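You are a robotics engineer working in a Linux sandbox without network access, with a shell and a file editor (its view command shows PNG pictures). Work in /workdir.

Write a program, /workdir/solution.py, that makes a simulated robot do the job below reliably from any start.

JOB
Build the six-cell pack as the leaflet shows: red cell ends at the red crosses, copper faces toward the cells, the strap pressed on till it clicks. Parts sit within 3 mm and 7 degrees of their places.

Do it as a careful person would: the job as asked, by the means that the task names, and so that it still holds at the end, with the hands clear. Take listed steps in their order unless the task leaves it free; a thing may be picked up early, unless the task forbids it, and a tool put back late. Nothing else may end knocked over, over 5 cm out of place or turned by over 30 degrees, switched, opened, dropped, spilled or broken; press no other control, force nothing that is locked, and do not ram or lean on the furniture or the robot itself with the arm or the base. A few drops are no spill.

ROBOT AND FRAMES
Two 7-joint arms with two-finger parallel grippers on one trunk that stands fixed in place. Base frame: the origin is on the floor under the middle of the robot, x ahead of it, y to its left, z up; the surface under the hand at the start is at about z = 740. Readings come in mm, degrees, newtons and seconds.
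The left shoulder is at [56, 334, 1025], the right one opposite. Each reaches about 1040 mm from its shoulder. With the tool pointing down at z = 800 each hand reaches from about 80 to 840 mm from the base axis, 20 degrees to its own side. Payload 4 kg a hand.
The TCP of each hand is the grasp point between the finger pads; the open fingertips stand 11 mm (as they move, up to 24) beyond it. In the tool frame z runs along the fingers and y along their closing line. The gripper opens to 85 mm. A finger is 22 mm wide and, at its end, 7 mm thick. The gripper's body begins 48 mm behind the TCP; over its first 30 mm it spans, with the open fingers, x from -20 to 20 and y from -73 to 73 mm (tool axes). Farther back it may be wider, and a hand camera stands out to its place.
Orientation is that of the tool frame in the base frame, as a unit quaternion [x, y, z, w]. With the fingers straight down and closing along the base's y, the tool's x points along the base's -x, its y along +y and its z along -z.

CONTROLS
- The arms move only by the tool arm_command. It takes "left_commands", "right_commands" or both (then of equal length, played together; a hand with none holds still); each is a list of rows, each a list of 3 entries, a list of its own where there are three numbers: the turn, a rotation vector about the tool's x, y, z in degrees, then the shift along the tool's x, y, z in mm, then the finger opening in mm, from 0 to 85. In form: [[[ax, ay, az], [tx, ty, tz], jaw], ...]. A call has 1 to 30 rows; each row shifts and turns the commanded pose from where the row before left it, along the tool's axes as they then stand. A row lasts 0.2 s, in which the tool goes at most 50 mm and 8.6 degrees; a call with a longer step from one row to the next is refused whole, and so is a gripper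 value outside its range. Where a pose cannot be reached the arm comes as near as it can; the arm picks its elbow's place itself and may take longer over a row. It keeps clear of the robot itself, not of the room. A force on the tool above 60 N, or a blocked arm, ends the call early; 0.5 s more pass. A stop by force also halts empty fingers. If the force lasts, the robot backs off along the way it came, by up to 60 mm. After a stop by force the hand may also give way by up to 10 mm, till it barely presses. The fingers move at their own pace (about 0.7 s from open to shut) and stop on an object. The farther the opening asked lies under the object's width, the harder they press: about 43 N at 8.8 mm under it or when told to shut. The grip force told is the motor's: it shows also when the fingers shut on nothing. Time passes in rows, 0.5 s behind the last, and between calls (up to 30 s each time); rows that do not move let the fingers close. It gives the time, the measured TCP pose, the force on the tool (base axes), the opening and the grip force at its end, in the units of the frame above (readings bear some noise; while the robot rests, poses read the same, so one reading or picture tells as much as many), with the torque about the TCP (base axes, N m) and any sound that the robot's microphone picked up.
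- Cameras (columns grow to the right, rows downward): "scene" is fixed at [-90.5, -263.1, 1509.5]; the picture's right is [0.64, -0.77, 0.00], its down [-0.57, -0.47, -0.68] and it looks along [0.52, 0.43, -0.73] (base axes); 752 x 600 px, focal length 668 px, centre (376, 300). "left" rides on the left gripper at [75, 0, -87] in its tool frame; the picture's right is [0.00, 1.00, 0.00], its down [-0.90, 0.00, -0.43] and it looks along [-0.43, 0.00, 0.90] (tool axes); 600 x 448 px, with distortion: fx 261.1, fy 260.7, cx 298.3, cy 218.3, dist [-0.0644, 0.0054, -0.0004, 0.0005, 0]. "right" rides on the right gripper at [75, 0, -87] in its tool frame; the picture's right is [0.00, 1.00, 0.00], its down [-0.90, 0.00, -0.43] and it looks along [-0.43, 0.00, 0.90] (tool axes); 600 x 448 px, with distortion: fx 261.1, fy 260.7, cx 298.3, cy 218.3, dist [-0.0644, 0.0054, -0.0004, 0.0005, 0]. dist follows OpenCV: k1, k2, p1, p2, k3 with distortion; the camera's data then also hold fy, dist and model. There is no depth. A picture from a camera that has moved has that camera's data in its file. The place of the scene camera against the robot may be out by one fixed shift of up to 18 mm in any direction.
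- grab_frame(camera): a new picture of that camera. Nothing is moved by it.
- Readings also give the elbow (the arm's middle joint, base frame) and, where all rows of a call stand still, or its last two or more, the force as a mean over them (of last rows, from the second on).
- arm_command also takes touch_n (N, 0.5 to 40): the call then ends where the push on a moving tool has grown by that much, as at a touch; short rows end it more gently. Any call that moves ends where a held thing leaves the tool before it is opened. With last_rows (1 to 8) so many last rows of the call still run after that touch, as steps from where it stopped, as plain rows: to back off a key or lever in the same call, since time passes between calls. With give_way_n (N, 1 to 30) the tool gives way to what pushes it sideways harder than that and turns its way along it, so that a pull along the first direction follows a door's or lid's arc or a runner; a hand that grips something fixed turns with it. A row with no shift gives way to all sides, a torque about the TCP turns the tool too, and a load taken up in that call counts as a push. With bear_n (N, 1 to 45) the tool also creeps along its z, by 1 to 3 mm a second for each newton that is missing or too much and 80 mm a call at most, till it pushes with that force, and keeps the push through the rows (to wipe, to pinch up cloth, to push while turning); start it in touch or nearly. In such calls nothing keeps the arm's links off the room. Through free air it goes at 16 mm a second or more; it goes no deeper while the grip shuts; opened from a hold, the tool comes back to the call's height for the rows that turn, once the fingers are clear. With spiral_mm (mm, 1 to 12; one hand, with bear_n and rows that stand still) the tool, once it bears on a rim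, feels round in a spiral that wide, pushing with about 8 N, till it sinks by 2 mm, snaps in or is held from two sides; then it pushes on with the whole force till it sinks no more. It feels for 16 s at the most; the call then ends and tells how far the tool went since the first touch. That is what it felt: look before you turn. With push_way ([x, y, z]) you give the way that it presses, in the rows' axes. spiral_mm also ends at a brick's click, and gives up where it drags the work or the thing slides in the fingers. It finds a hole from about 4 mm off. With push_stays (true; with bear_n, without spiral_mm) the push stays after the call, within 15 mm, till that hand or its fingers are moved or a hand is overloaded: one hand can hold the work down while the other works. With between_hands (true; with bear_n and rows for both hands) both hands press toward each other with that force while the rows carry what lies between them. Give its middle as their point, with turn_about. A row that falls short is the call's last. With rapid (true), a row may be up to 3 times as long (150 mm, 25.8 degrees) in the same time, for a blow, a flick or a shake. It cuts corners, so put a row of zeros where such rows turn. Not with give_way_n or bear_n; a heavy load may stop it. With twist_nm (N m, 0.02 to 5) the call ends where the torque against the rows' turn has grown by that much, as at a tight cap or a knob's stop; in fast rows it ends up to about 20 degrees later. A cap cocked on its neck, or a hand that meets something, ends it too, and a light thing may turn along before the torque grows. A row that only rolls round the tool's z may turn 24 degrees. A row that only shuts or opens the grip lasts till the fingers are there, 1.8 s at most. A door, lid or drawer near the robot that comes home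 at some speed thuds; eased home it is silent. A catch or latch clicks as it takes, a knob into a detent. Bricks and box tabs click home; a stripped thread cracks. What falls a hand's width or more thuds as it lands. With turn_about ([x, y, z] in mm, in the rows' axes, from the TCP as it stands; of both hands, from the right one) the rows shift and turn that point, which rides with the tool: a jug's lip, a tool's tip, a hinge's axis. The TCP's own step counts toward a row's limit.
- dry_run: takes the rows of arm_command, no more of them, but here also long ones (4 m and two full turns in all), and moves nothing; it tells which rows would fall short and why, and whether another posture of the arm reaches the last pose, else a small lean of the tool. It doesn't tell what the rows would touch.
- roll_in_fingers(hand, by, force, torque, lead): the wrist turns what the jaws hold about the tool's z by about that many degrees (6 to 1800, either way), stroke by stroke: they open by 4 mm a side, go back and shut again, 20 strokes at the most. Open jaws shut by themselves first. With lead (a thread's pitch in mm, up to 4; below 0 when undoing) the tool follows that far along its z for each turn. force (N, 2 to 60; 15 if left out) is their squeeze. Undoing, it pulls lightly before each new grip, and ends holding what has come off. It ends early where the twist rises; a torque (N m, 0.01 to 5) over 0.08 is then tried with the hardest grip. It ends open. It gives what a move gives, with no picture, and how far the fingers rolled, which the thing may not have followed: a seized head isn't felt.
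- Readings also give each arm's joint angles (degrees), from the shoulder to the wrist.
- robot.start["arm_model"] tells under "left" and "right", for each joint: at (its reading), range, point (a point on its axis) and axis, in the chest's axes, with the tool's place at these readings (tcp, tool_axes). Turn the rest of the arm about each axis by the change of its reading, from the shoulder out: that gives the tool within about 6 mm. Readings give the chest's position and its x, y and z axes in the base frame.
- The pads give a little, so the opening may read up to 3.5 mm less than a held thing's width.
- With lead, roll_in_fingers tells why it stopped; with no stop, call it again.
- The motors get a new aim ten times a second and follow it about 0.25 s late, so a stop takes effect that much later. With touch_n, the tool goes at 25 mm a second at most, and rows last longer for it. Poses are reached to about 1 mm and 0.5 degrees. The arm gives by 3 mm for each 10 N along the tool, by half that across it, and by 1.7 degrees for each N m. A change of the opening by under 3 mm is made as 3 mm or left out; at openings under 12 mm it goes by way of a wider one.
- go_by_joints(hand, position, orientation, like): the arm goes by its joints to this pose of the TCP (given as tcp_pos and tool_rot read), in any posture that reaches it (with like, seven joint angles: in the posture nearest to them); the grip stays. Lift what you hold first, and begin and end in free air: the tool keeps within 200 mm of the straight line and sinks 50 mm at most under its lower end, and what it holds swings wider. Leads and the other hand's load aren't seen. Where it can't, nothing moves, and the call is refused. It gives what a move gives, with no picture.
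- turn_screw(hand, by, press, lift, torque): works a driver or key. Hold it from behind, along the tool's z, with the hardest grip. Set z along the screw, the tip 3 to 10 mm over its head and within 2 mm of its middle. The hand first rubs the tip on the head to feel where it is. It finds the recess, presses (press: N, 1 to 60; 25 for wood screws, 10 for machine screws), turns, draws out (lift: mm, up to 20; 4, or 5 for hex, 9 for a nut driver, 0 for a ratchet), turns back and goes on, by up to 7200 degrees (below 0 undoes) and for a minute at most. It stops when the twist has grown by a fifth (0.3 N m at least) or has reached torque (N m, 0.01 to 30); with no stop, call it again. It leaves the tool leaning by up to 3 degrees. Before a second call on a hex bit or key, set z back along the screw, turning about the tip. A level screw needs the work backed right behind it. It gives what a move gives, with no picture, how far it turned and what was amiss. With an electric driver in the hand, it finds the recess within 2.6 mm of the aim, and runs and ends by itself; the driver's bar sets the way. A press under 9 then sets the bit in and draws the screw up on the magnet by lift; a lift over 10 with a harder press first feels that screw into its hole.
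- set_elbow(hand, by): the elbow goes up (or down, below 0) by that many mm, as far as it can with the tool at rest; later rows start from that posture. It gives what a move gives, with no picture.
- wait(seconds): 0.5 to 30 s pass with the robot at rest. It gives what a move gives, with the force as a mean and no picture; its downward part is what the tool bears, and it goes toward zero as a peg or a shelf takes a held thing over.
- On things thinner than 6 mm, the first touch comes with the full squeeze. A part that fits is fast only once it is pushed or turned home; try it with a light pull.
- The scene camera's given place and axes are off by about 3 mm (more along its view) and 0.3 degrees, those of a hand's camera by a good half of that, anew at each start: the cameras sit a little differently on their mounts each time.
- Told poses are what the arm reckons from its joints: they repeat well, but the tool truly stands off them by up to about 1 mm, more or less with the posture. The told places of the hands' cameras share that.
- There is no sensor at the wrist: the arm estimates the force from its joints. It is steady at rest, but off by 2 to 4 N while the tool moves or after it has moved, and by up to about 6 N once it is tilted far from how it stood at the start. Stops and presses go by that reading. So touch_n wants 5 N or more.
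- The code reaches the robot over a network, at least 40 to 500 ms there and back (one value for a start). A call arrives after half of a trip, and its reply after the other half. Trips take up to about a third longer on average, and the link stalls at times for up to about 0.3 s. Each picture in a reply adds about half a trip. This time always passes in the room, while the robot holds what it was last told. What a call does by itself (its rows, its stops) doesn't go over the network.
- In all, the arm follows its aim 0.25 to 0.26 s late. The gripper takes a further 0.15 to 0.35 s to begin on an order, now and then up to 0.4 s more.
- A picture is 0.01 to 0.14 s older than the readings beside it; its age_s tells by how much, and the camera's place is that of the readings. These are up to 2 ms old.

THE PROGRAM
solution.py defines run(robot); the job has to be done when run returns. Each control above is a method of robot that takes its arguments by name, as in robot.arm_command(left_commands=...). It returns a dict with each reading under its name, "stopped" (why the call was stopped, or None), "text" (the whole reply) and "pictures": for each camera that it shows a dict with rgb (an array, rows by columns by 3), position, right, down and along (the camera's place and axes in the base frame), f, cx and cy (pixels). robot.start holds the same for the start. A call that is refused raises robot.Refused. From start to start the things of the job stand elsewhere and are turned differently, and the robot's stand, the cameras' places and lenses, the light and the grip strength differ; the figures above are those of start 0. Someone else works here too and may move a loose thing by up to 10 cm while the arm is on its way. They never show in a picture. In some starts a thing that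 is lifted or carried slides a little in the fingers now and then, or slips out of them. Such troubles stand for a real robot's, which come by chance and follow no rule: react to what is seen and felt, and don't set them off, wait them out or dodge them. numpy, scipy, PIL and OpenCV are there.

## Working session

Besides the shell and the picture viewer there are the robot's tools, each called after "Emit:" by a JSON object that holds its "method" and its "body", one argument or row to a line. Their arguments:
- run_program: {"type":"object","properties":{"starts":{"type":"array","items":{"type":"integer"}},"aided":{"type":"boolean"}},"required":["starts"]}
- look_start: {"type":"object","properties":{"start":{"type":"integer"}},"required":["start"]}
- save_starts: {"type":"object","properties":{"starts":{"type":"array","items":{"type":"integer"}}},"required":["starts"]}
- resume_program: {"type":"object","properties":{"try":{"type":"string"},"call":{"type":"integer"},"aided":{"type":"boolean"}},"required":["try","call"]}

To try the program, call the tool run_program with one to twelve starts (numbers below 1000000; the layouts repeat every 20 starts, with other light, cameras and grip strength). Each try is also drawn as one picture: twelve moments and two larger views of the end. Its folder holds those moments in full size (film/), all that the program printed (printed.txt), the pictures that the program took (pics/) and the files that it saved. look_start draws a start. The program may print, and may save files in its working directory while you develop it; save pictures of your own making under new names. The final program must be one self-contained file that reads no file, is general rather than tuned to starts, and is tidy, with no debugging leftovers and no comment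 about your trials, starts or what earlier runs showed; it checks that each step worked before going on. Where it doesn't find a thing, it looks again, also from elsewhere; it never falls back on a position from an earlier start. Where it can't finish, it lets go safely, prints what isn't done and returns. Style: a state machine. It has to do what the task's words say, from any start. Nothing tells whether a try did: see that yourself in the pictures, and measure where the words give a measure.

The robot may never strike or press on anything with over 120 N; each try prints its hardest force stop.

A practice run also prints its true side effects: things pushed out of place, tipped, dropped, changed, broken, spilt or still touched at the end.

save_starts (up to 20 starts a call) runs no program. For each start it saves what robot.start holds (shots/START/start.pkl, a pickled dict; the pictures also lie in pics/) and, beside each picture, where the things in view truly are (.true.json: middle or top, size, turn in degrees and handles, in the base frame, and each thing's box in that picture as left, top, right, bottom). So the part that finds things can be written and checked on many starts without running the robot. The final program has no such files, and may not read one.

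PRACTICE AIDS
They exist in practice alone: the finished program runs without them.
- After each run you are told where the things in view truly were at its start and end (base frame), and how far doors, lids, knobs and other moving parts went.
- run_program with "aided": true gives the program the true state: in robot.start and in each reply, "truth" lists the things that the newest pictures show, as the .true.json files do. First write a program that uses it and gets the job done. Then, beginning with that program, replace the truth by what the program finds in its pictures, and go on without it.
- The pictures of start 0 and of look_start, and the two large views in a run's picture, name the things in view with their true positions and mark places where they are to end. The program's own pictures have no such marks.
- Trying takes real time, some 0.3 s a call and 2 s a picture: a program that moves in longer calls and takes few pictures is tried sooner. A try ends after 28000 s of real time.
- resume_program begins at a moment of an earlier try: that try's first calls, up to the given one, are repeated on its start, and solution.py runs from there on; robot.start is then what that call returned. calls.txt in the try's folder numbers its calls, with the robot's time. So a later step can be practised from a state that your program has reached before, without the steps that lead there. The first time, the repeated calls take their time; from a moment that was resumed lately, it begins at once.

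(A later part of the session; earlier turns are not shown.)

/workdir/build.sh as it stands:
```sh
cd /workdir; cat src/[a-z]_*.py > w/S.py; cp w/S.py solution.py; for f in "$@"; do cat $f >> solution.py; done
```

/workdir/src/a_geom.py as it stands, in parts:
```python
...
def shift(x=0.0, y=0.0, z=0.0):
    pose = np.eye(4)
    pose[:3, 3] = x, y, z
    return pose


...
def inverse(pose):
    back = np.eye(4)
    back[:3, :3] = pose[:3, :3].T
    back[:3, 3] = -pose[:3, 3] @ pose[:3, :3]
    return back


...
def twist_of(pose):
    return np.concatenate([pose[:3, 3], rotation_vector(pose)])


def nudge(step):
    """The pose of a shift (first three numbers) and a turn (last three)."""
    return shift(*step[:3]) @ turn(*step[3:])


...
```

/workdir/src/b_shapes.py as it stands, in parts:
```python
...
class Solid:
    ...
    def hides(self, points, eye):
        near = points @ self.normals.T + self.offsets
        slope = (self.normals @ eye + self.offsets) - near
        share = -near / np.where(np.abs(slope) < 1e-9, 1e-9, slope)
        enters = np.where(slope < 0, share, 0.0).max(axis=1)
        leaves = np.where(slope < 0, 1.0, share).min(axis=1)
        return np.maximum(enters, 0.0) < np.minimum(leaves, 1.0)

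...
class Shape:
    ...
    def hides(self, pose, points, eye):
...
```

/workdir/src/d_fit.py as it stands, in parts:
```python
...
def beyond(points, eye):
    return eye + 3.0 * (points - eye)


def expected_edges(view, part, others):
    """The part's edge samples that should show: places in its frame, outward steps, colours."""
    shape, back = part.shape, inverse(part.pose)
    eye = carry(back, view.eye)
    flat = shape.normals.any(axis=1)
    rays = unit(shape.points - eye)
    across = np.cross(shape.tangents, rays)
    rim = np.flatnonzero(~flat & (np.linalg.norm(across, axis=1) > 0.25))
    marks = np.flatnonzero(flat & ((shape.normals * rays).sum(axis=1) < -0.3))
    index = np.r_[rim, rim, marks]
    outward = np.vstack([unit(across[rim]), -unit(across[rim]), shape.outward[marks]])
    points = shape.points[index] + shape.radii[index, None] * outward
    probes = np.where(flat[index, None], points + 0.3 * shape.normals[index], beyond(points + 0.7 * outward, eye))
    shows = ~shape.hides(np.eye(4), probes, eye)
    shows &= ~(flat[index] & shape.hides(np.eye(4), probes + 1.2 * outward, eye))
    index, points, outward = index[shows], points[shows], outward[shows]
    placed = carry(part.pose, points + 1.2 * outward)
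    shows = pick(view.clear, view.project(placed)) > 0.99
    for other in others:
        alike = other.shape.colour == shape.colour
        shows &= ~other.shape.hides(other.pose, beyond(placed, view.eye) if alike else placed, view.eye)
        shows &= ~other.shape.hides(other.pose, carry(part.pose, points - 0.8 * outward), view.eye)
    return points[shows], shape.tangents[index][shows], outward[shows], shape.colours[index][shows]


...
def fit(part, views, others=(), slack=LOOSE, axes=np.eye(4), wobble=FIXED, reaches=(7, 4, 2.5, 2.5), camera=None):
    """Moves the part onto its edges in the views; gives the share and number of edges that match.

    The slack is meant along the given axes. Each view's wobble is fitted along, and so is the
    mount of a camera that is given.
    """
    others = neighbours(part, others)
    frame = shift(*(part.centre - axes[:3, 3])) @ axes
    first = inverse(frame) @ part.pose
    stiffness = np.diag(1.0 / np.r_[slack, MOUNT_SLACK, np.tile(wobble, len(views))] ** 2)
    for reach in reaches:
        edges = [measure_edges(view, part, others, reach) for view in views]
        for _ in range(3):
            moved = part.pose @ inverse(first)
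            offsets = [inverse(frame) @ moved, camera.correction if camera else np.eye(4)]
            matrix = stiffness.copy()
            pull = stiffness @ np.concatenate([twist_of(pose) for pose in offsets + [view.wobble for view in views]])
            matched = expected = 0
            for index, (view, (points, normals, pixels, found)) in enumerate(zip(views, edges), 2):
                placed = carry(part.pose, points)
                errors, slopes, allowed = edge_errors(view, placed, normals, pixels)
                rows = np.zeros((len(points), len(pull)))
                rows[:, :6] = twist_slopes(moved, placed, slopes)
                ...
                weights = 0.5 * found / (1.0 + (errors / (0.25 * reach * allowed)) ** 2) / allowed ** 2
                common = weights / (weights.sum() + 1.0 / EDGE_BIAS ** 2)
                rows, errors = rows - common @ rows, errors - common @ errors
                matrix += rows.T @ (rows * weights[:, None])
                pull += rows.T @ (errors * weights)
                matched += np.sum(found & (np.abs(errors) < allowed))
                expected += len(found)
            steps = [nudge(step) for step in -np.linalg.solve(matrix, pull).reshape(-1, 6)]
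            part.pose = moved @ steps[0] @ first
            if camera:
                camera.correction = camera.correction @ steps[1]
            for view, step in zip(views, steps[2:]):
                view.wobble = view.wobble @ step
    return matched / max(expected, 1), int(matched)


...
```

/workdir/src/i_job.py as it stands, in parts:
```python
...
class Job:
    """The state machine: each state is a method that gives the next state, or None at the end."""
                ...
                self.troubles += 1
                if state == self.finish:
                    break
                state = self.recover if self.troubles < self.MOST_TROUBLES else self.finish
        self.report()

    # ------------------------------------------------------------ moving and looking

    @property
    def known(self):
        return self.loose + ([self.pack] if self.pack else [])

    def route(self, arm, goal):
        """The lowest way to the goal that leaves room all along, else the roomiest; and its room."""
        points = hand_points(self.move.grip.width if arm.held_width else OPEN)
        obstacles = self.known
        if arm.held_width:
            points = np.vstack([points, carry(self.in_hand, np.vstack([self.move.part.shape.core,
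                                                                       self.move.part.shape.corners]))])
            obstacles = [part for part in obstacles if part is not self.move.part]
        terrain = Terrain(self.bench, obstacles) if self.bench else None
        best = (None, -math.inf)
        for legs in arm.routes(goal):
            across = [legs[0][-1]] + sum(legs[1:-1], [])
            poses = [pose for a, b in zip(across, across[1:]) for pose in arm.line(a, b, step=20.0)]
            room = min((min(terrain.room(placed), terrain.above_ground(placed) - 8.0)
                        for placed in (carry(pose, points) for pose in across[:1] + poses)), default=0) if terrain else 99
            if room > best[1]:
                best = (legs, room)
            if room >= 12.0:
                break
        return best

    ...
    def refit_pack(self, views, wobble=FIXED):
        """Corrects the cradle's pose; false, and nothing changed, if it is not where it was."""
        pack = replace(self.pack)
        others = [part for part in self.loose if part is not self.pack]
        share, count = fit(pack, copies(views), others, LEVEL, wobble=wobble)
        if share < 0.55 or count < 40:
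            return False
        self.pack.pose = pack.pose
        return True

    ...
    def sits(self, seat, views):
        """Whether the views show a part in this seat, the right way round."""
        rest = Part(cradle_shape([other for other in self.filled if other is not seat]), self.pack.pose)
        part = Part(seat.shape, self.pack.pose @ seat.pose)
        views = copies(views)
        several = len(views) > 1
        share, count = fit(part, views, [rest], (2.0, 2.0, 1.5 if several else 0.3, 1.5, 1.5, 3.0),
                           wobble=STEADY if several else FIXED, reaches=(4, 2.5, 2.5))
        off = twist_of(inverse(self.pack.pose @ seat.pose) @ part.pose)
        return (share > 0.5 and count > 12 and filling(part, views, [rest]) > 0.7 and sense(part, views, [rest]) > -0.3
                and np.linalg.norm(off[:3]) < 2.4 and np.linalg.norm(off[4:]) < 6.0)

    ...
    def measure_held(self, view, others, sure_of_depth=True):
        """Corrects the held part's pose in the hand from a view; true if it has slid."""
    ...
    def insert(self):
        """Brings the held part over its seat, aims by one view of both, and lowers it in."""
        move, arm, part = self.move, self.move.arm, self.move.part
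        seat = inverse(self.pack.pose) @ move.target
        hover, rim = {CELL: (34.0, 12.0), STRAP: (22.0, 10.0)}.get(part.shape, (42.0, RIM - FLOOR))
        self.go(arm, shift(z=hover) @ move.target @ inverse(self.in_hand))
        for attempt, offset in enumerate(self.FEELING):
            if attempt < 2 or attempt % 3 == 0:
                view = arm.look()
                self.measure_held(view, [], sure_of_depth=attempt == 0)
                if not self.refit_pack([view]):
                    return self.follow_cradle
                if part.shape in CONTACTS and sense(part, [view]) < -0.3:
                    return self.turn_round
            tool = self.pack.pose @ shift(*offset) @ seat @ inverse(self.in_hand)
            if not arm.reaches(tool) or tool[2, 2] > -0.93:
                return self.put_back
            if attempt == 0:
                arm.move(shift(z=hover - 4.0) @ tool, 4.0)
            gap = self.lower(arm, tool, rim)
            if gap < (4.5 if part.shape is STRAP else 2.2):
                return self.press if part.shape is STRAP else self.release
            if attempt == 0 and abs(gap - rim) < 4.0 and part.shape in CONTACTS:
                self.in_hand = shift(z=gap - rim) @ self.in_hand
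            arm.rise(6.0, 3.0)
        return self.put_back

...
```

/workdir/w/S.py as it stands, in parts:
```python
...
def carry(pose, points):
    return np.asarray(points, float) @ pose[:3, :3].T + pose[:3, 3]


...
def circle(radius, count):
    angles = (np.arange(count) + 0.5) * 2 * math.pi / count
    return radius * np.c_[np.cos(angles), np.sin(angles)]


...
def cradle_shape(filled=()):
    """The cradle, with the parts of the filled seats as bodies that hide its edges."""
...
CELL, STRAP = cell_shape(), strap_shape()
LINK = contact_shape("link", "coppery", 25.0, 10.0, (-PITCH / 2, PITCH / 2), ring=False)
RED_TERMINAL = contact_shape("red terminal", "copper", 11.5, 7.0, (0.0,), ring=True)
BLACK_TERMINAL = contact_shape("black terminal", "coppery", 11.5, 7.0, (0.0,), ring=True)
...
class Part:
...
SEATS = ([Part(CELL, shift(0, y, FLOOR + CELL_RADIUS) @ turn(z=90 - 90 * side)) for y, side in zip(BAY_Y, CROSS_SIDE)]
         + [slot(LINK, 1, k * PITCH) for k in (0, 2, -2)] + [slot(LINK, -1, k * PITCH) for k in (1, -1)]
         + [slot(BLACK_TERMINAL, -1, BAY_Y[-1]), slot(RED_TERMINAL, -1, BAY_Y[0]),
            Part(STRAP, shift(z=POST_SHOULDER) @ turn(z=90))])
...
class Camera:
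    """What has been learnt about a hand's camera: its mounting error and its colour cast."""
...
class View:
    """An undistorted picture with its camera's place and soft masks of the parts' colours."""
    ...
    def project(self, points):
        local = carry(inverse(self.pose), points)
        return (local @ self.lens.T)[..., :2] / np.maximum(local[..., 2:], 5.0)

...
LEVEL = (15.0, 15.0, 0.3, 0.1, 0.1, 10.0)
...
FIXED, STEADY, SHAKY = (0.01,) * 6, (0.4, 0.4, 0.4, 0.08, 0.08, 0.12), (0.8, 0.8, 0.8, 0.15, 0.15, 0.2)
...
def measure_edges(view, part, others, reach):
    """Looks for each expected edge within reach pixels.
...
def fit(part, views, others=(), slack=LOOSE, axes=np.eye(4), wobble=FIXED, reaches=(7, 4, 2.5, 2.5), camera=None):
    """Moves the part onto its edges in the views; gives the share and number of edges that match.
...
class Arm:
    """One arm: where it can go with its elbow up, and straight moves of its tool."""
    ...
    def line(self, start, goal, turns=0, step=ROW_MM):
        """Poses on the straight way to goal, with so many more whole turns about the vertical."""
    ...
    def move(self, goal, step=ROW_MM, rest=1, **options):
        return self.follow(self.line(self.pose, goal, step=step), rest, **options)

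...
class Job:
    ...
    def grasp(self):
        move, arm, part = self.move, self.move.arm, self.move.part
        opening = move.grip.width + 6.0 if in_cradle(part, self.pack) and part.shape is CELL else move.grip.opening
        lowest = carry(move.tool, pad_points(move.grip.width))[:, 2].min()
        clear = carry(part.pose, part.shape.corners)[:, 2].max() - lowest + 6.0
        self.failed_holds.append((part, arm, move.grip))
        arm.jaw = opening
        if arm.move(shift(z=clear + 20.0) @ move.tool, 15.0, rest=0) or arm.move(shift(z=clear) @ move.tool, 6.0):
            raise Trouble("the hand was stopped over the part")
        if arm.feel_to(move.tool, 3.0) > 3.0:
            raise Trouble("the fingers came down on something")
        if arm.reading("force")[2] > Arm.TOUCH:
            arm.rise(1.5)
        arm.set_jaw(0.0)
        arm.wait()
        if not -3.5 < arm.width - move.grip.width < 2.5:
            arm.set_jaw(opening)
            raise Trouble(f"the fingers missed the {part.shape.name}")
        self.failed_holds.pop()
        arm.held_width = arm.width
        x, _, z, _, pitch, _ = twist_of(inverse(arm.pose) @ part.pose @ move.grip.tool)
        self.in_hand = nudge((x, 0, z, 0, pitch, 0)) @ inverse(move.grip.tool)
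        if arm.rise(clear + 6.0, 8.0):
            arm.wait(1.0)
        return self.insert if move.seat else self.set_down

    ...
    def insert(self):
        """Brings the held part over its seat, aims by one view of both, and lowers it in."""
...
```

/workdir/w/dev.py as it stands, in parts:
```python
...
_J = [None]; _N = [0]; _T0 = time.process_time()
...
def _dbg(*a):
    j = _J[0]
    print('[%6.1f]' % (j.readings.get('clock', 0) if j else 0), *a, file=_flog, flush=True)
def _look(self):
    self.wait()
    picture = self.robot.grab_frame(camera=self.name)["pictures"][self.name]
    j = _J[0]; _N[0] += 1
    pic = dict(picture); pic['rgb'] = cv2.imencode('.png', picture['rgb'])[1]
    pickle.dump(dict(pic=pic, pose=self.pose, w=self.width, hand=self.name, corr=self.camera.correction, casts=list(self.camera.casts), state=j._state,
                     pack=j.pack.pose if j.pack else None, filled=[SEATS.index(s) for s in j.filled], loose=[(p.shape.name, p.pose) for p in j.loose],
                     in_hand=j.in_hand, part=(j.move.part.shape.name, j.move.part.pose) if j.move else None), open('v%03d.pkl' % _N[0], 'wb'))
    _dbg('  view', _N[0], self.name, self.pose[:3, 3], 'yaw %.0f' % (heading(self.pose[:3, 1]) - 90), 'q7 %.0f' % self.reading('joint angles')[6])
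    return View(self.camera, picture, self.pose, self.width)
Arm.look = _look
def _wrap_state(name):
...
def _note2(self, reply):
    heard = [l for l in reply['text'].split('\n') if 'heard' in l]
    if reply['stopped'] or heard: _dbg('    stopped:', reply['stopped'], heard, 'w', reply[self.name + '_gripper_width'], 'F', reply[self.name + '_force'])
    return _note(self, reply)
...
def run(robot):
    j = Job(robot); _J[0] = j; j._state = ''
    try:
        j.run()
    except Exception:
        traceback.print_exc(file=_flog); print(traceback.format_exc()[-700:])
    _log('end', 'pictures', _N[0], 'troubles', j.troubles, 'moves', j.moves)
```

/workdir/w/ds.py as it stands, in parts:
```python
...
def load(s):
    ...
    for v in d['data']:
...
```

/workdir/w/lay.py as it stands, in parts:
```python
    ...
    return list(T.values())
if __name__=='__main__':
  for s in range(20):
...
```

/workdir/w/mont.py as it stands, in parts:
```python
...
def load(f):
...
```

View /workdir/runs/009_start1/film.png

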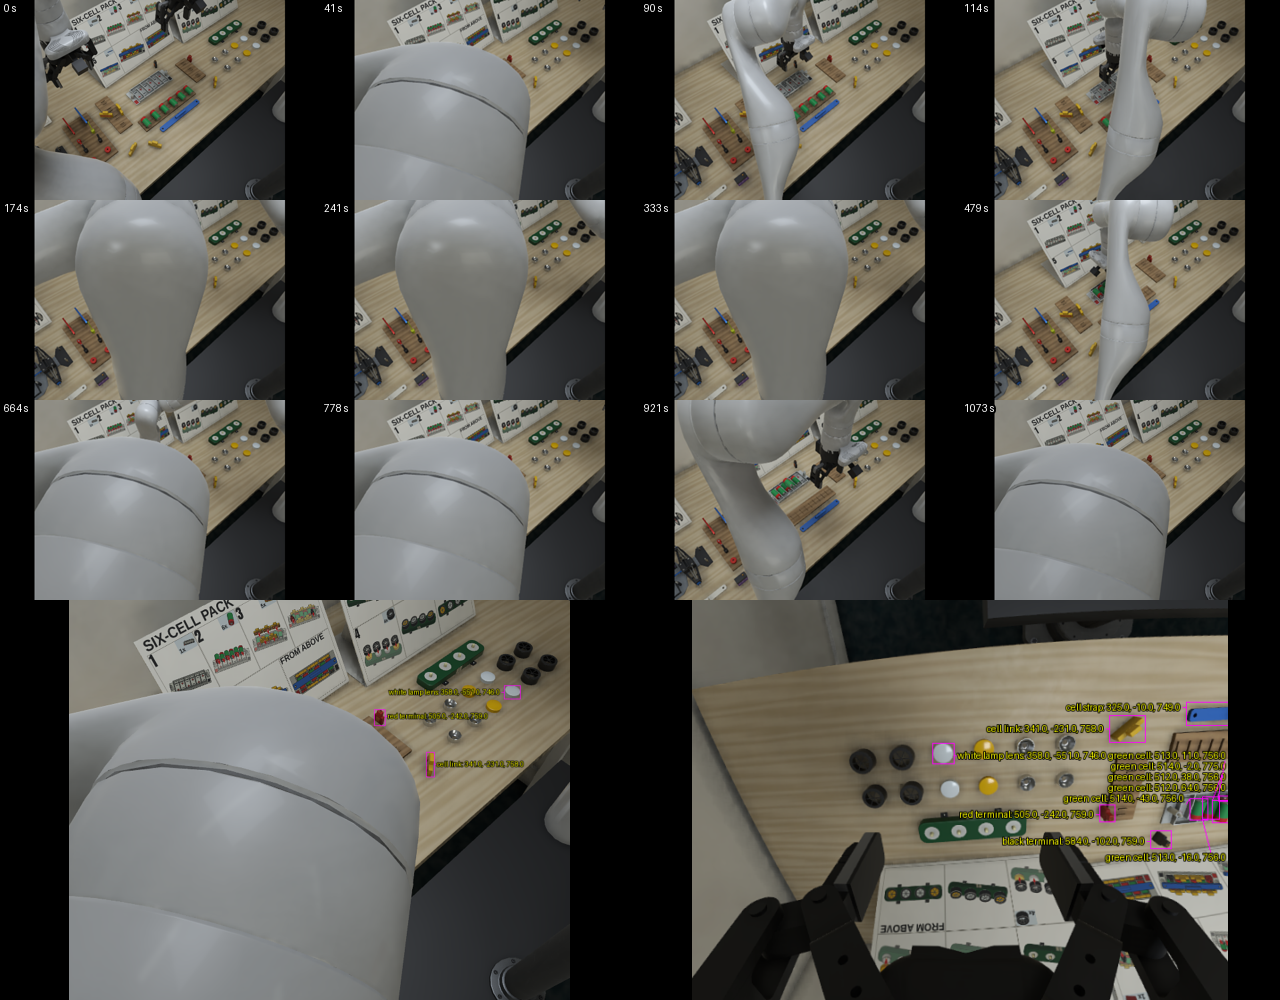

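```bash
cd /workdir && cat w/ds.py | head -80; cat > w/rv.py <<'E'
"""python w/rv.py run n1 n2 ... : overlays of logged views"""
import sys, pickle, glob
sys.path.insert(0,'/workdir/w')
from S import *
import S
SH={s.name:s for s in (CELL,STRAP,LINK,RED_TERMINAL,BLACK_TERMINAL)}
def rundir(r):
    return sorted(glob.glob('/workdir/runs/%03d_*'%int(r)))[0]
_cams={}
def lv(run,n):
    d=pickle.load(open('%s/v%03d.pkl'%(rundir(run),n),'rb'))
    pic=dict(d['pic']); pic['rgb']=cv2.imdecode(pic['rgb'],1)
    cam=Camera(); cam.correction=d['corr']; cam.casts=list(d['casts'])
    v=View(cam,pic,d['pose'],d['w']); v.d=d; v.raw=pic['rgb']; v.n=n
    v.filled=[SEATS[i] for i in d['filled']]
    v.pack=Part(cradle_shape(v.filled),d['pack']) if d['pack'] is not None else None
    v.loose=[Part(SH[n],p) for n,p in d['loose']]
    v.part=Part(SH[d['part'][0]],d['part'][1]) if d['part'] else None
    v.held=Part(v.part.shape,v.tool@d['in_hand']) if v.part and d['in_hand'] is not None and d['state'] in('insert','set_down','aim') else None
    return v
def draw(v,parts,centre=None,r=110,sc=3,reach=2.5,others=None):
    img=np.clip(v.rgb*170/v.level,0,255).astype(np.uint8)[...,::-1]
    c=v.project(np.array([centre]))[0] if centre is not None else np.array(v.size)/2
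    x0,y0=(c-r).astype(int)
    M=np.array([[sc,0,-x0*sc+(sc-1)/2],[0,sc,-y0*sc+(sc-1)/2]],float)
    out=cv2.warpAffine(img,M,(2*r*sc,2*r*sc),flags=cv2.INTER_CUBIC)
    T=lambda p:tuple(int(round(x)) for x in M@np.r_[p,1])
    for p in parts:
        pts,nr,px,found=measure_edges(v,p,[o for o in (others if others is not None else parts) if o is not p],reach)
        e=v.project(carry(p.pose,pts))
        for a,b,f in zip(e,px,found):
            if f: cv2.line(out,T(a),T(b),(255,255,0),1)
            cv2.circle(out,T(a),1,(0,255,0) if f else (255,0,255),-1)
    cv2.putText(out,'%d %s'%(v.n,v.d['state']),(5,20),0,0.6,(255,255,255),2)
    return out
def mont(ims,cols=3,name='/workdir/m.png'):
    while len(ims)%cols: ims.append(np.zeros_like(ims[0]))
    cv2.imwrite(name,np.vstack([np.hstack(ims[i:i+cols]) for i in range(0,len(ims),cols)]))
if __name__=='__main__':
    ims=[]
    args=[a for a in sys.argv[2:] if not a.startswith('-')]
    full='-f' in sys.argv
    for n in map(int,args):
        v=lv(sys.argv[1],n)
        parts=[p for p in (v.pack,v.held or v.part) if p] if '-r' not in sys.argv else []
        cen=(v.held or v.part or v.pack).centre if not full else None
        ims.append(draw(v,parts,cen,*((250,1) if full else (84,3))))
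    mont(ims,min(3,len(ims)))
E
python w/rv.py 9 29 30 37 38 44 45
```

```text
import pickle,glob,numpy as np,cv2
from S import *
from mont import mont
RUNS={int(f.split('start')[1].split('/')[0]):f for f in sorted(glob.glob('/workdir/runs/00[78]*/data.pkl'))}
def load(s):
    d=pickle.load(open(RUNS[s],'rb')); cams={'left':Camera(),'right':Camera()}; V=[]
    for v in d['data']:
        w=View(cams[v['hand']],v['pic'],v['pose'],v['w']); w.tag=v['tag']; w.hand=v['hand']; V.append(w)
    return V,d['truth'],cams
def bgr(v): return np.clip(v.rgb[:,:,::-1],0,255).astype(np.uint8)
COL={'wood':(150,190,210),'grey':(220,220,220),'yellow':(0,230,255),'copper':(0,120,255),'red':(0,0,220),'green':(0,170,0),'blue':(255,80,0),'black':(0,0,0)}
def classes(v):
    im=np.full(v.rgb.shape,(255,0,255),np.float32)
    for c,k in COL.items():
        m=(v.mask(c)>.5)[...,None]; im=im*(1-m)+m*np.array(k)
    im[v.clear<.5]=im[v.clear<.5]*.4+(100,60,0)
    return im.astype(np.uint8)
CRADLE=cradle_shape()
KIND={'cell link':LINK,'green cell':CELL,'red terminal':RED_TERMINAL,'black terminal':BLACK_TERMINAL,'cell strap':STRAP,'cell cradle':CRADLE}
def overlay(v,parts,centre,r,sc,others=(),reach=2.5):
    u=v.project(np.array([centre],float))[0]; M=np.array([[-sc,0,sc*(u[0]+r)],[0,-sc,sc*(u[1]+r)]])
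    im=cv2.warpAffine(bgr(v),M,(int(2*r*sc),int(2*r*sc)),flags=cv2.INTER_CUBIC)
    for p in parts:
        pts,n,px,f=measure_edges(v,p,neighbours(p,others),reach)
        m=v.project(carry(p.pose,pts))
        for a,b,ok in zip(m,px,f):
            a=M@[*a,1]; b=M@[*b,1]
            cv2.circle(im,tuple(np.round(a).astype(int)),1,(255,255,0) if ok else (255,0,255),-1)
            if ok: cv2.line(im,tuple(np.round(a).astype(int)),tuple(np.round(b).astype(int)),(0,0,255),1)
    return im
def tw(p): return np.round(twist_of(p),2)
def calib(s):
    V,T,C=load(s)
    t=[t for t in T if t['name']=='cell cradle'][0]
    for h in ('right','left'):
        vs=[v for v in V if v.hand==h and v.tag=='calib']
        p=Part(CRADLE,shift(t['centre'][0],t['centre'][1],740)@turn(z=t['yaw']+90))
        fit(p,copies(vs),slack=(15,15,.7,.1,.1,10),wobble=STEADY,camera=C[h],reaches=(9,5,2.5,2.5))
    return V,T,C,p
import collections
def resid(acc,v,p,others=(),reach=3):
    pts,tan,out,col=expected_edges(v,p,neighbours(p,others)); _,n,px,f=measure_edges(v,p,neighbours(p,others),reach)
    pl=carry(p.pose,pts); e,sl,_=edge_errors(v,pl,n,px)
    k=(sl*(out@p.pose[:3,:3].T)).sum(1)
    return pts[f],tan[f],out[f],col[f],(-e/k)[f],(-e)[f]
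def truth_part(t):
    k=KIND[t['name']]; c=t['centre']; sh=k
    if k is CELL: R=turn(z=t['yaw']+90)
    elif k is CRADLE: R=turn(z=t['yaw']+90)
    else: R=turn(z=t['yaw'])
    return Part(k,shift(*c)@R@shift(*-sh.centre))
```

View /workdir/m.png

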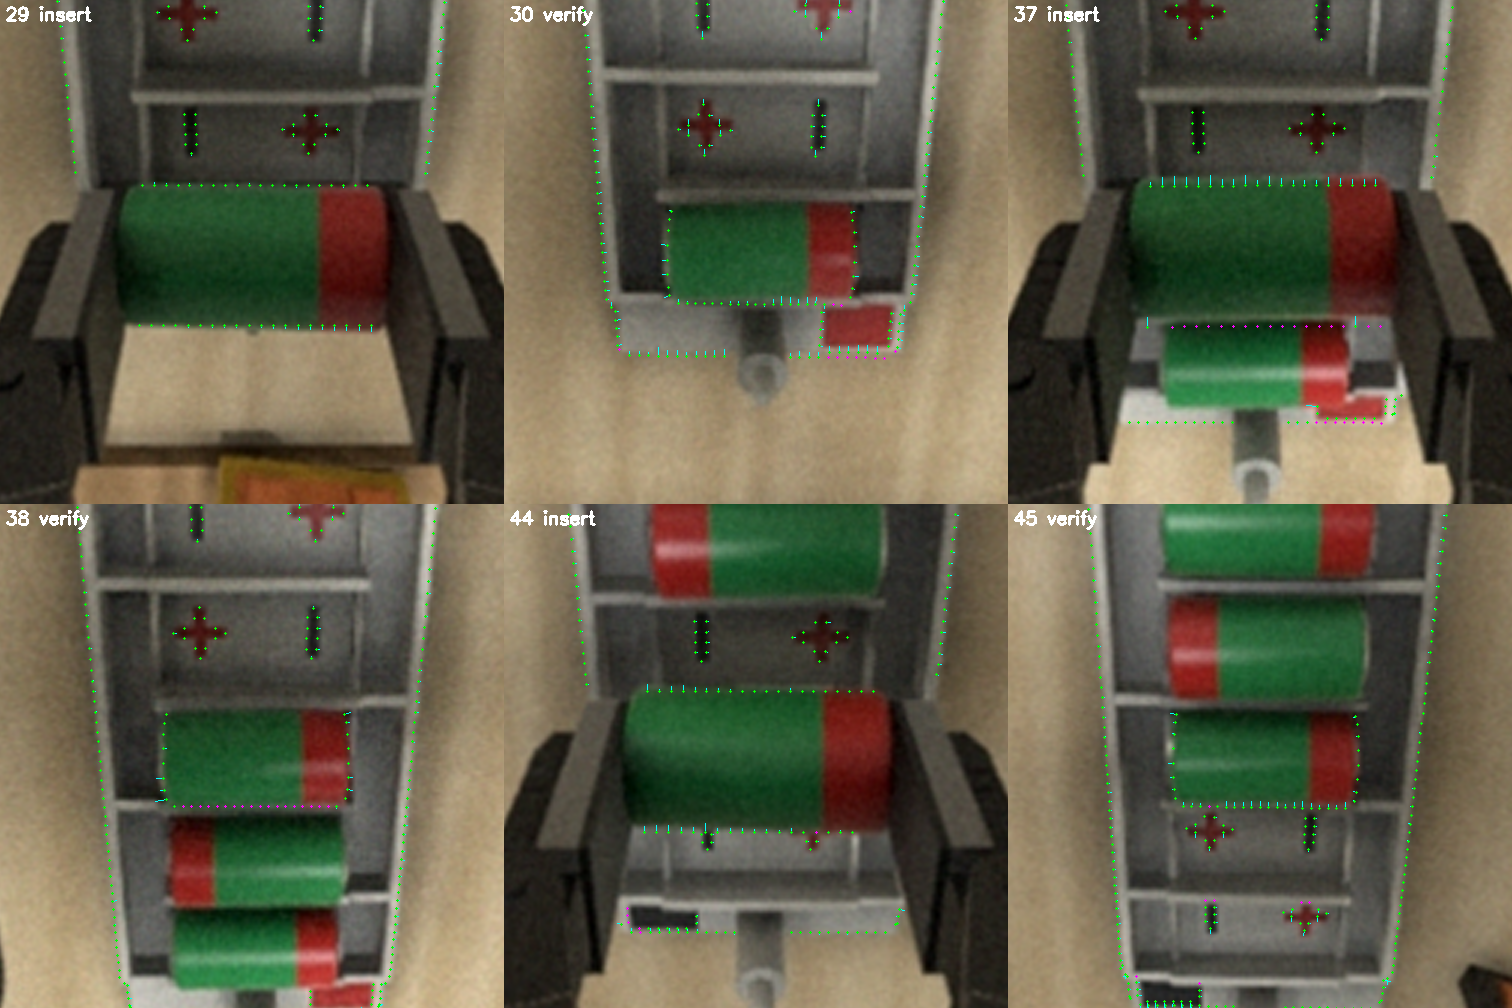

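```bash
cd /workdir && cat > w/t7.py <<'E'
from rv import *
np.set_printoptions(suppress=True,precision=2,linewidth=170)
for n in (29,30,33,34,37,38,39,40,41,44,45,46,47,48):
    v=lv(9,n)
    for reaches in ((7,4,2.5,2.5),(4,2.5,2.5),):
        p=replace(v.pack); r=fit(p,[v],[v.held] if v.held else [],LEVEL,reaches=reaches)
        print(n,reaches,'%.2f %d'%r,twist_of(p.pose), v.level, v.camera.casts[-1])
E
cd w && python t7.py; python rv.py 9 -f 39 40 41 46 47 48
```

```text
29 (7, 4, 2.5, 2.5) 1.00 208 [512.15 -10.43 740.17   0.     0.17   0.04] 161.5 [1.   0.92 0.74]
29 (4, 2.5, 2.5) 1.00 208 [512.15 -10.43 740.17   0.     0.17   0.04] 161.5 [1.   0.92 0.74]
30 (7, 4, 2.5, 2.5) 0.89 243 [511.8  -12.04 740.1    0.     0.17   0.36] 144.5 [1.   0.92 0.74]
30 (4, 2.5, 2.5) 0.89 243 [511.8  -12.04 740.1    0.     0.17   0.36] 144.5 [1.   0.92 0.74]
33 (7, 4, 2.5, 2.5) 0.97 194 [511.69 -12.03 740.17  -0.02   0.17   0.37] 158.5 [1.   0.92 0.74]
33 (4, 2.5, 2.5) 0.97 194 [511.69 -12.03 740.17  -0.02   0.17   0.37] 158.5 [1.   0.92 0.74]
34 (7, 4, 2.5, 2.5) 0.89 319 [511.85 -12.13 740.13  -0.01   0.16   0.35] 148.5 [1.   0.92 0.74]
34 (4, 2.5, 2.5) 0.89 319 [511.85 -12.13 740.13  -0.01   0.16   0.35] 148.5 [1.   0.92 0.74]
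37 (7, 4, 2.5, 2.5) 0.96 259 [511.81 -12.   740.14   0.02   0.16   0.39] 139.5 [1.   0.92 0.74]
37 (4, 2.5, 2.5) 0.96 259 [511.81 -12.   740.14   0.02   0.16   0.39] 139.5 [1.   0.92 0.74]
38 (7, 4, 2.5, 2.5) 0.91 299 [511.56 -12.41 740.2    0.05   0.15   0.49] 126.5 [1.   0.92 0.74]
38 (4, 2.5, 2.5) 0.91 299 [511.56 -12.4  740.19   0.05   0.15   0.49] 126.5 [1.   0.92 0.74]
39 (7, 4, 2.5, 2.5) 0.44 190 [512.89 -13.84 740.33   0.07   0.17  -0.12] 150.5 [1.   0.92 0.74]
39 (4, 2.5, 2.5) 0.45 195 [512.4  -13.27 740.36   0.08   0.17   0.18] 150.5 [1.   0.92 0.74]
40 (7, 4, 2.5, 2.5) 0.39 167 [512.96 -11.52 740.5   -0.01   0.17   0.74] 140.5 [1.   0.92 0.74]
40 (4, 2.5, 2.5) 0.46 197 [512.71 -12.16 740.52  -0.02   0.17   0.54] 140.5 [1.   0.92 0.74]
41 (7, 4, 2.5, 2.5) 0.50 161 [512.31 -12.58 740.38   0.05   0.17   0.62] 142.5 [1.   0.92 0.74]
41 (4, 2.5, 2.5) 0.55 178 [512.27 -12.55 740.36   0.05   0.17   0.64] 142.5 [1.   0.92 0.74]
44 (7, 4, 2.5, 2.5) 0.68 140 [512.06 -10.93 740.33  -0.01   0.15   0.32] 160.5 [1.   0.92 0.74]
44 (4, 2.5, 2.5) 0.75 156 [512.03 -11.41 740.43  -0.03   0.16   0.34] 160.5 [1.   0.92 0.74]
45 (7, 4, 2.5, 2.5) 0.04 11 [514.02 -10.29 742.1   -0.01   0.18  -3.87] 160.5 [1.   0.92 0.74]
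45 (4, 2.5, 2.5) 0.01 4 [516.47 -10.56 741.63  -0.01   0.17  -0.9 ] 160.5 [1.   0.92 0.74]
46 (7, 4, 2.5, 2.5) 0.06 19 [515.07 -20.44 742.07  -0.01   0.18  -2.52] 135.5 [1.   0.92 0.74]
46 (4, 2.5, 2.5) 0.02 6 [510.82 -19.26 741.61  -0.01   0.16   1.63] 135.5 [1.   0.92 0.74]
47 (7, 4, 2.5, 2.5) 0.24 76 [523.77  -6.26 742.03  -0.01   0.15   1.1 ] 133.5 [1.   0.92 0.74]
47 (4, 2.5, 2.5) 0.02 8 [517.83  -5.2  741.77  -0.01   0.17  -0.4 ] 133.5 [1.   0.92 0.74]
48 (7, 4, 2.5, 2.5) 0.03 8 [513.58 -24.46 741.94  -0.01   0.19  -2.46] 153.5 [1.   0.92 0.74]
48 (4, 2.5, 2.5) 0.03 10 [513.58 -21.29 741.49  -0.01   0.18  -0.52] 153.5 [1.   0.92 0.74]
```

View /workdir/m.png

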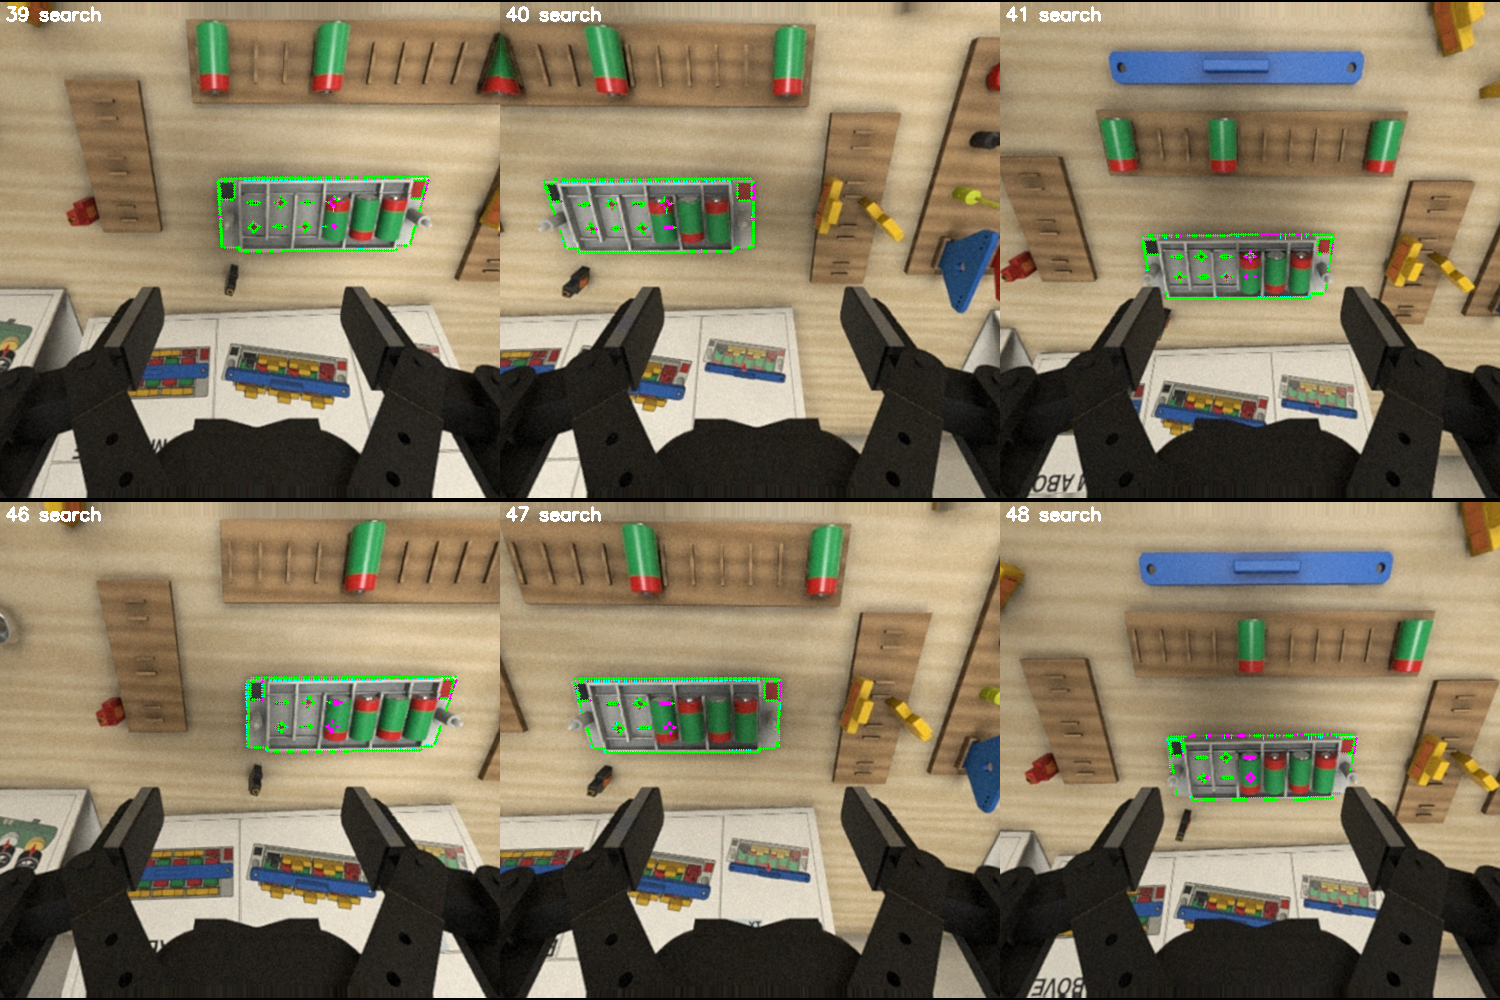

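```bash
cd /workdir && python - <<'E'
import re
p='src/d_fit.py'; s=open(p).read()
s=s.replace("""    frame = shift(*(part.centre - axes[:3, 3])) @ axes
    first = inverse(frame) @ part.pose
""","""    moved = frame = shift(*(part.centre - axes[:3, 3])) @ axes
    first = nudge(twist_of(inverse(frame) @ part.pose))
""")
s=s.replace("""            moved = part.pose @ inverse(first)
            offsets""","""            offsets""")
s=s.replace("""            part.pose = moved @ steps[0] @ first
""","""            moved = moved @ steps[0]
            part.pose = moved @ first
""")
s=s.replace("""        alike = other.shape.colour == shape.colour
        shows &= ~other.shape.hides(other.pose, beyond(placed, view.eye) if alike else placed, view.eye)
        shows &= ~other.shape.hides(other.pose, carry(part.pose, points - 0.8 * outward), view.eye)
""","""        probes = [placed, carry(part.pose, points - 0.8 * outward)]
        if other.shape.colour == shape.colour:
            probes += [beyond(carry(part.pose, points + gap * outward), view.eye) for gap in (1.2, 3.5)]
        for probe in probes:
            shows &= ~other.shape.hides(other.pose, probe, view.eye)
""")
open(p,'w').write(s)
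p='src/i_job.py'; s=open(p).read()
s=s.replace("""    def route(self, arm, goal):""","""    @property
    def seated(self):
        return [Part(seat.shape, self.pack.pose @ seat.pose) for seat in self.filled]

    def route(self, arm, goal):""")
s=s.replace("self.measure_held(view, [], sure_of_depth=attempt == 0)","self.measure_held(view, self.seated, sure_of_depth=attempt == 0)")
s=s.replace("""        rest = Part(cradle_shape([other for other in self.filled if other is not seat]), self.pack.pose)
""","""        rest = [Part(cradle_shape(), self.pack.pose)] + [
            Part(other.shape, self.pack.pose @ other.pose) for other in self.filled if other is not seat]
""").replace("[rest]","rest")
s=s.replace("share > 0.5 and count > 12 and filling","share > 0.5 and count > 6 and filling")
open(p,'w').write(s)

p='w/dev.py'; s=open(p).read()
s=s.replace("""    picture = self.robot.grab_frame(camera=self.name)["pictures"][self.name]
""","""    reply = self.robot.grab_frame(camera=self.name); picture = reply["pictures"][self.name]
""").replace("in_hand=j.in_hand,","in_hand=j.in_hand, truth=reply.get('truth'),")
s=s.replace("""    return View(self.camera, picture, self.pose, self.width)
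Arm.look""","""    if reply.get('truth') and j._state not in ('survey',):
        T = [t for t in reply['truth'] if t['name'] == 'cell cradle']
        if j.move:
            c = (self.pose @ j.in_hand @ shift(*j.move.part.shape.centre))[:3, 3] if self.held_width else j.move.part.centre
            T += sorted([t for t in reply['truth'] if t['name'].endswith(j.move.part.shape.name)], key=lambda t: np.linalg.norm(np.array(t['centre']) - c))[:1]
        _dbg('    truth', [(t['name'], t['centre'], t['yaw']) for t in T])
    return View(self.camera, picture, self.pose, self.width)
Arm.look""")
s=s.replace("_dbg('    stopped:', reply['stopped'],","_dbg('    stopped:', str(reply['stopped'])[:110],")
open(p,'w').write(s)
E
bash build.sh w/dev.py; cd w; python - <<'E'
import pickle,glob
d=pickle.load(open(sorted(glob.glob('/workdir/runs/00[78]*/data.pkl'))[0],'rb'))
print(d['truth'][:3])
E
python t7.py | tail -12; ls -la --time-style=full-iso ../runs/009_start1/{v001.pkl,v151.pkl}; cat ../runs/009_start1/calls.txt | head -5
```

```text
[{'name': 'green cell', 'centre': [440.0, 46.0, 759.0], 'size': [23.0, 43.0, 23.0], 'yaw': -88.0, 'tilt': 10, 'foot_top_z': [746.0, 773.0]}, {'name': 'green cell', 'centre': [442.0, 0.0, 759.0], 'size': [23.0, 43.0, 23.0], 'yaw': -88.0, 'tilt': 10, 'foot_top_z': [746.0, 773.0]}, {'name': 'green cell', 'centre': [444.0, -46.0, 759.0], 'size': [23.0, 43.0, 23.0], 'yaw': -88.0, 'tilt': 10, 'foot_top_z': [746.0, 773.0]}]
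41 (7, 4, 2.5, 2.5) 0.56 180 [512.28 -12.52 740.09   0.04   0.16   0.62] 142.5 [1.   0.92 0.74]
41 (4, 2.5, 2.5) 0.57 183 [512.29 -12.52 740.1    0.04   0.16   0.6 ] 142.5 [1.   0.92 0.74]
44 (7, 4, 2.5, 2.5) 0.92 197 [511.98 -12.33 740.15   0.03   0.15   0.43] 160.5 [1.   0.92 0.74]
44 (4, 2.5, 2.5) 0.92 197 [511.98 -12.33 740.15   0.03   0.15   0.43] 160.5 [1.   0.92 0.74]
45 (7, 4, 2.5, 2.5) 0.89 271 [512.11 -11.07 740.15  -0.02   0.15   0.56] 160.5 [1.   0.92 0.74]
45 (4, 2.5, 2.5) 0.89 271 [512.11 -11.07 740.15  -0.02   0.15   0.56] 160.5 [1.   0.92 0.74]
46 (7, 4, 2.5, 2.5) 0.63 259 [513.3  -11.57 740.28   0.     0.16   0.09] 135.5 [1.   0.92 0.74]
46 (4, 2.5, 2.5) 0.59 243 [513.23 -11.54 740.27   0.     0.16   0.12] 135.5 [1.   0.92 0.74]
47 (7, 4, 2.5, 2.5) 0.55 223 [513.19 -11.22 740.39  -0.03   0.16   0.9 ] 133.5 [1.   0.92 0.74]
47 (4, 2.5, 2.5) 0.50 206 [513.06 -11.22 740.36  -0.03   0.16   0.79] 133.5 [1.   0.92 0.74]
48 (7, 4, 2.5, 2.5) 0.51 153 [512.71 -11.33 740.23  -0.02   0.16   0.65] 153.5 [1.   0.92 0.74]
48 (4, 2.5, 2.5) 0.51 154 [512.71 -11.33 740.23  -0.02   0.16   0.65] 153.5 [1.   0.92 0.74]
-rw-r--r-- 1 agent agent 443444 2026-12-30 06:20:41.712681034 +0000 ../runs/009_start1/v001.pkl
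-rw-r--r-- 1 agent agent 389292 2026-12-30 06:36:54.916750880 +0000 ../runs/009_start1/v151.pkl
1 6.6 s arm_command
2 10.6 s arm_command
3 13.7 s arm_command
4 14.8 s wait
5 14.9 s grab_frame
```

```bash
cd /workdir/w && cat > t7.py <<'E'
from rv import *
np.set_printoptions(suppress=True,precision=2,linewidth=170)
ims=[]
for ns in ((39,40,41),(46,47,48)):
    vs=[lv(9,n) for n in ns]
    p=Part(cradle_shape(SEATS[:3 if ns[0]==39 else 4]),nudge(twist_of(vs[0].pack.pose)))
    r=fit(p,vs,[],LEVEL,wobble=STEADY)
    print('%.2f %d'%r,twist_of(p.pose),[twist_of(v.wobble) for v in vs], twist_of(vs[0].camera.correction))
    ims+=[draw(v,[p],p.centre,125,2) for v in vs]
mont(ims)
E
python t7.py
```

```text
0.58 645 [512.68 -12.68 740.09   0.02   0.17   0.36] [array([-0.01,  0.11, -0.06, -0.02,  0.01, -0.09]), array([ 0.05, -0.16,  0.02,  0.03,  0.02,  0.07]), array([-0.05,  0.13, -0.13, -0.03, -0.01,  0.08])] [-1.81 -1.61 -2.55  0.12  0.06  0.06]
0.56 594 [513.   -11.33 740.23  -0.02   0.18   0.54] [array([ 0.08,  0.09, -0.06, -0.02,  0.02, -0.06]), array([-0.08, -0.11,  0.03,  0.01, -0.01,  0.06]), array([ 0.01,  0.09, -0.14, -0.03,  0.01,  0.04])] [-1.81 -1.61 -2.55  0.12  0.06  0.06]
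```

View /workdir/m.png

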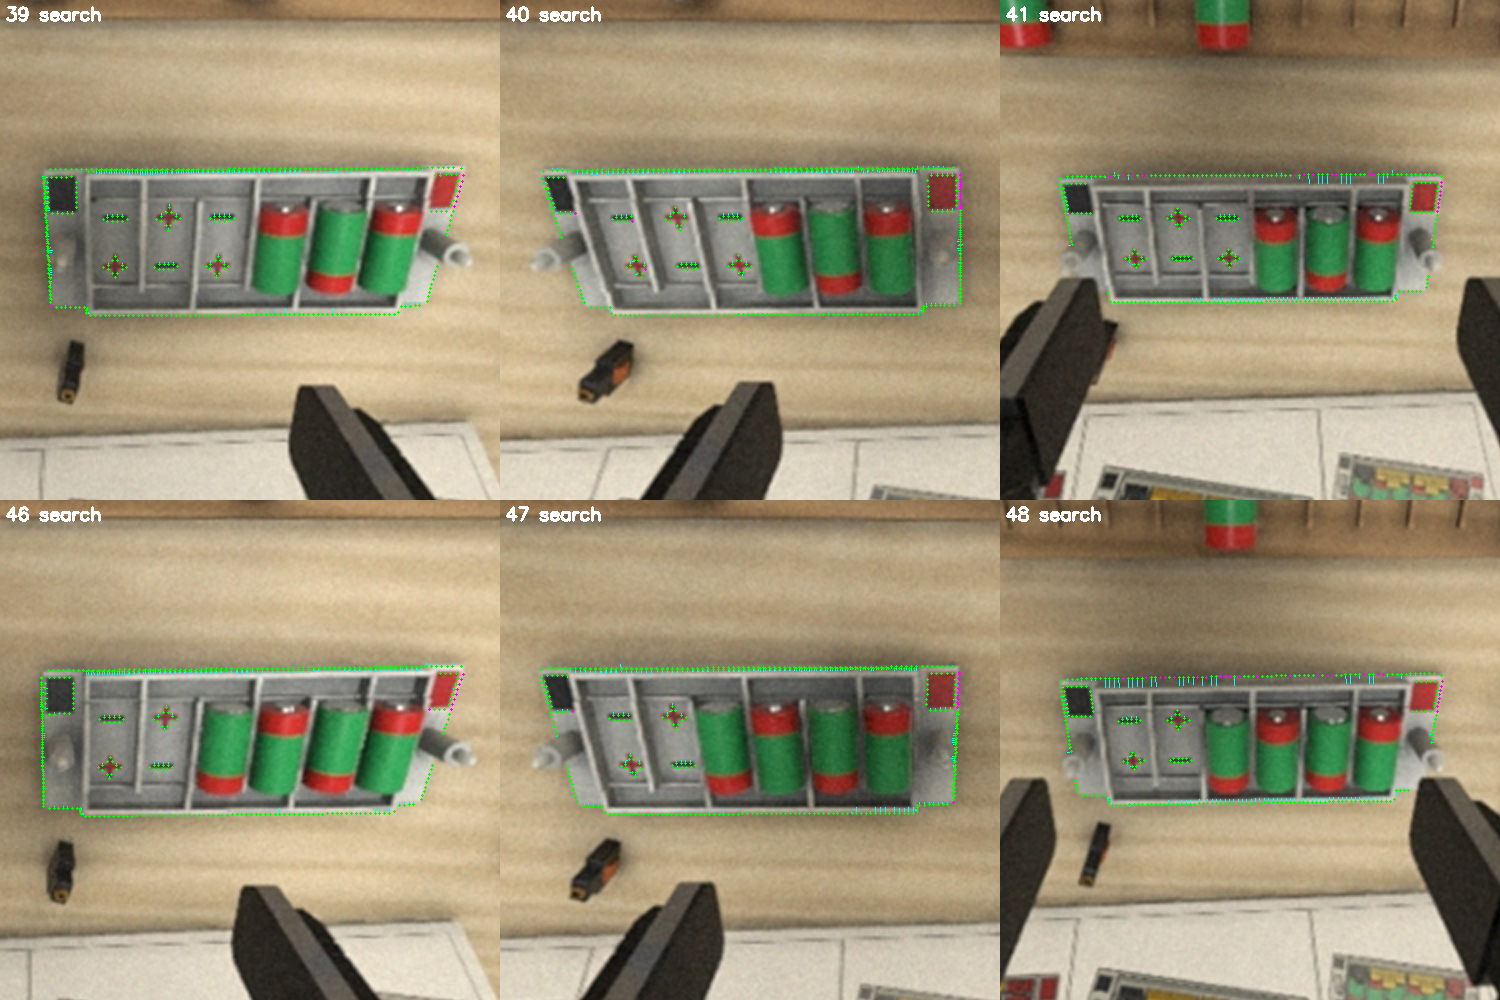

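```bash
cd /workdir && sed -i 's/if share < 0.55 or count < 40:/if share < 0.42 or count < 40:/' src/i_job.py && python - <<'E'
p='/workdir/w/dev.py'; s=open(p).read()
s=s.replace("""    j = Job(robot); _J[0] = j; j._state = ''
""","""    j = Job(robot); _J[0] = j; j._state = ''
    j.MOST_TROUBLES, j.MOST_SURVEYS, j.MOST_MOVES = 5, 2, 26
""")
open(p,'w').write(s)
E
bash build.sh w/dev.py
```

```text
(no output)
```

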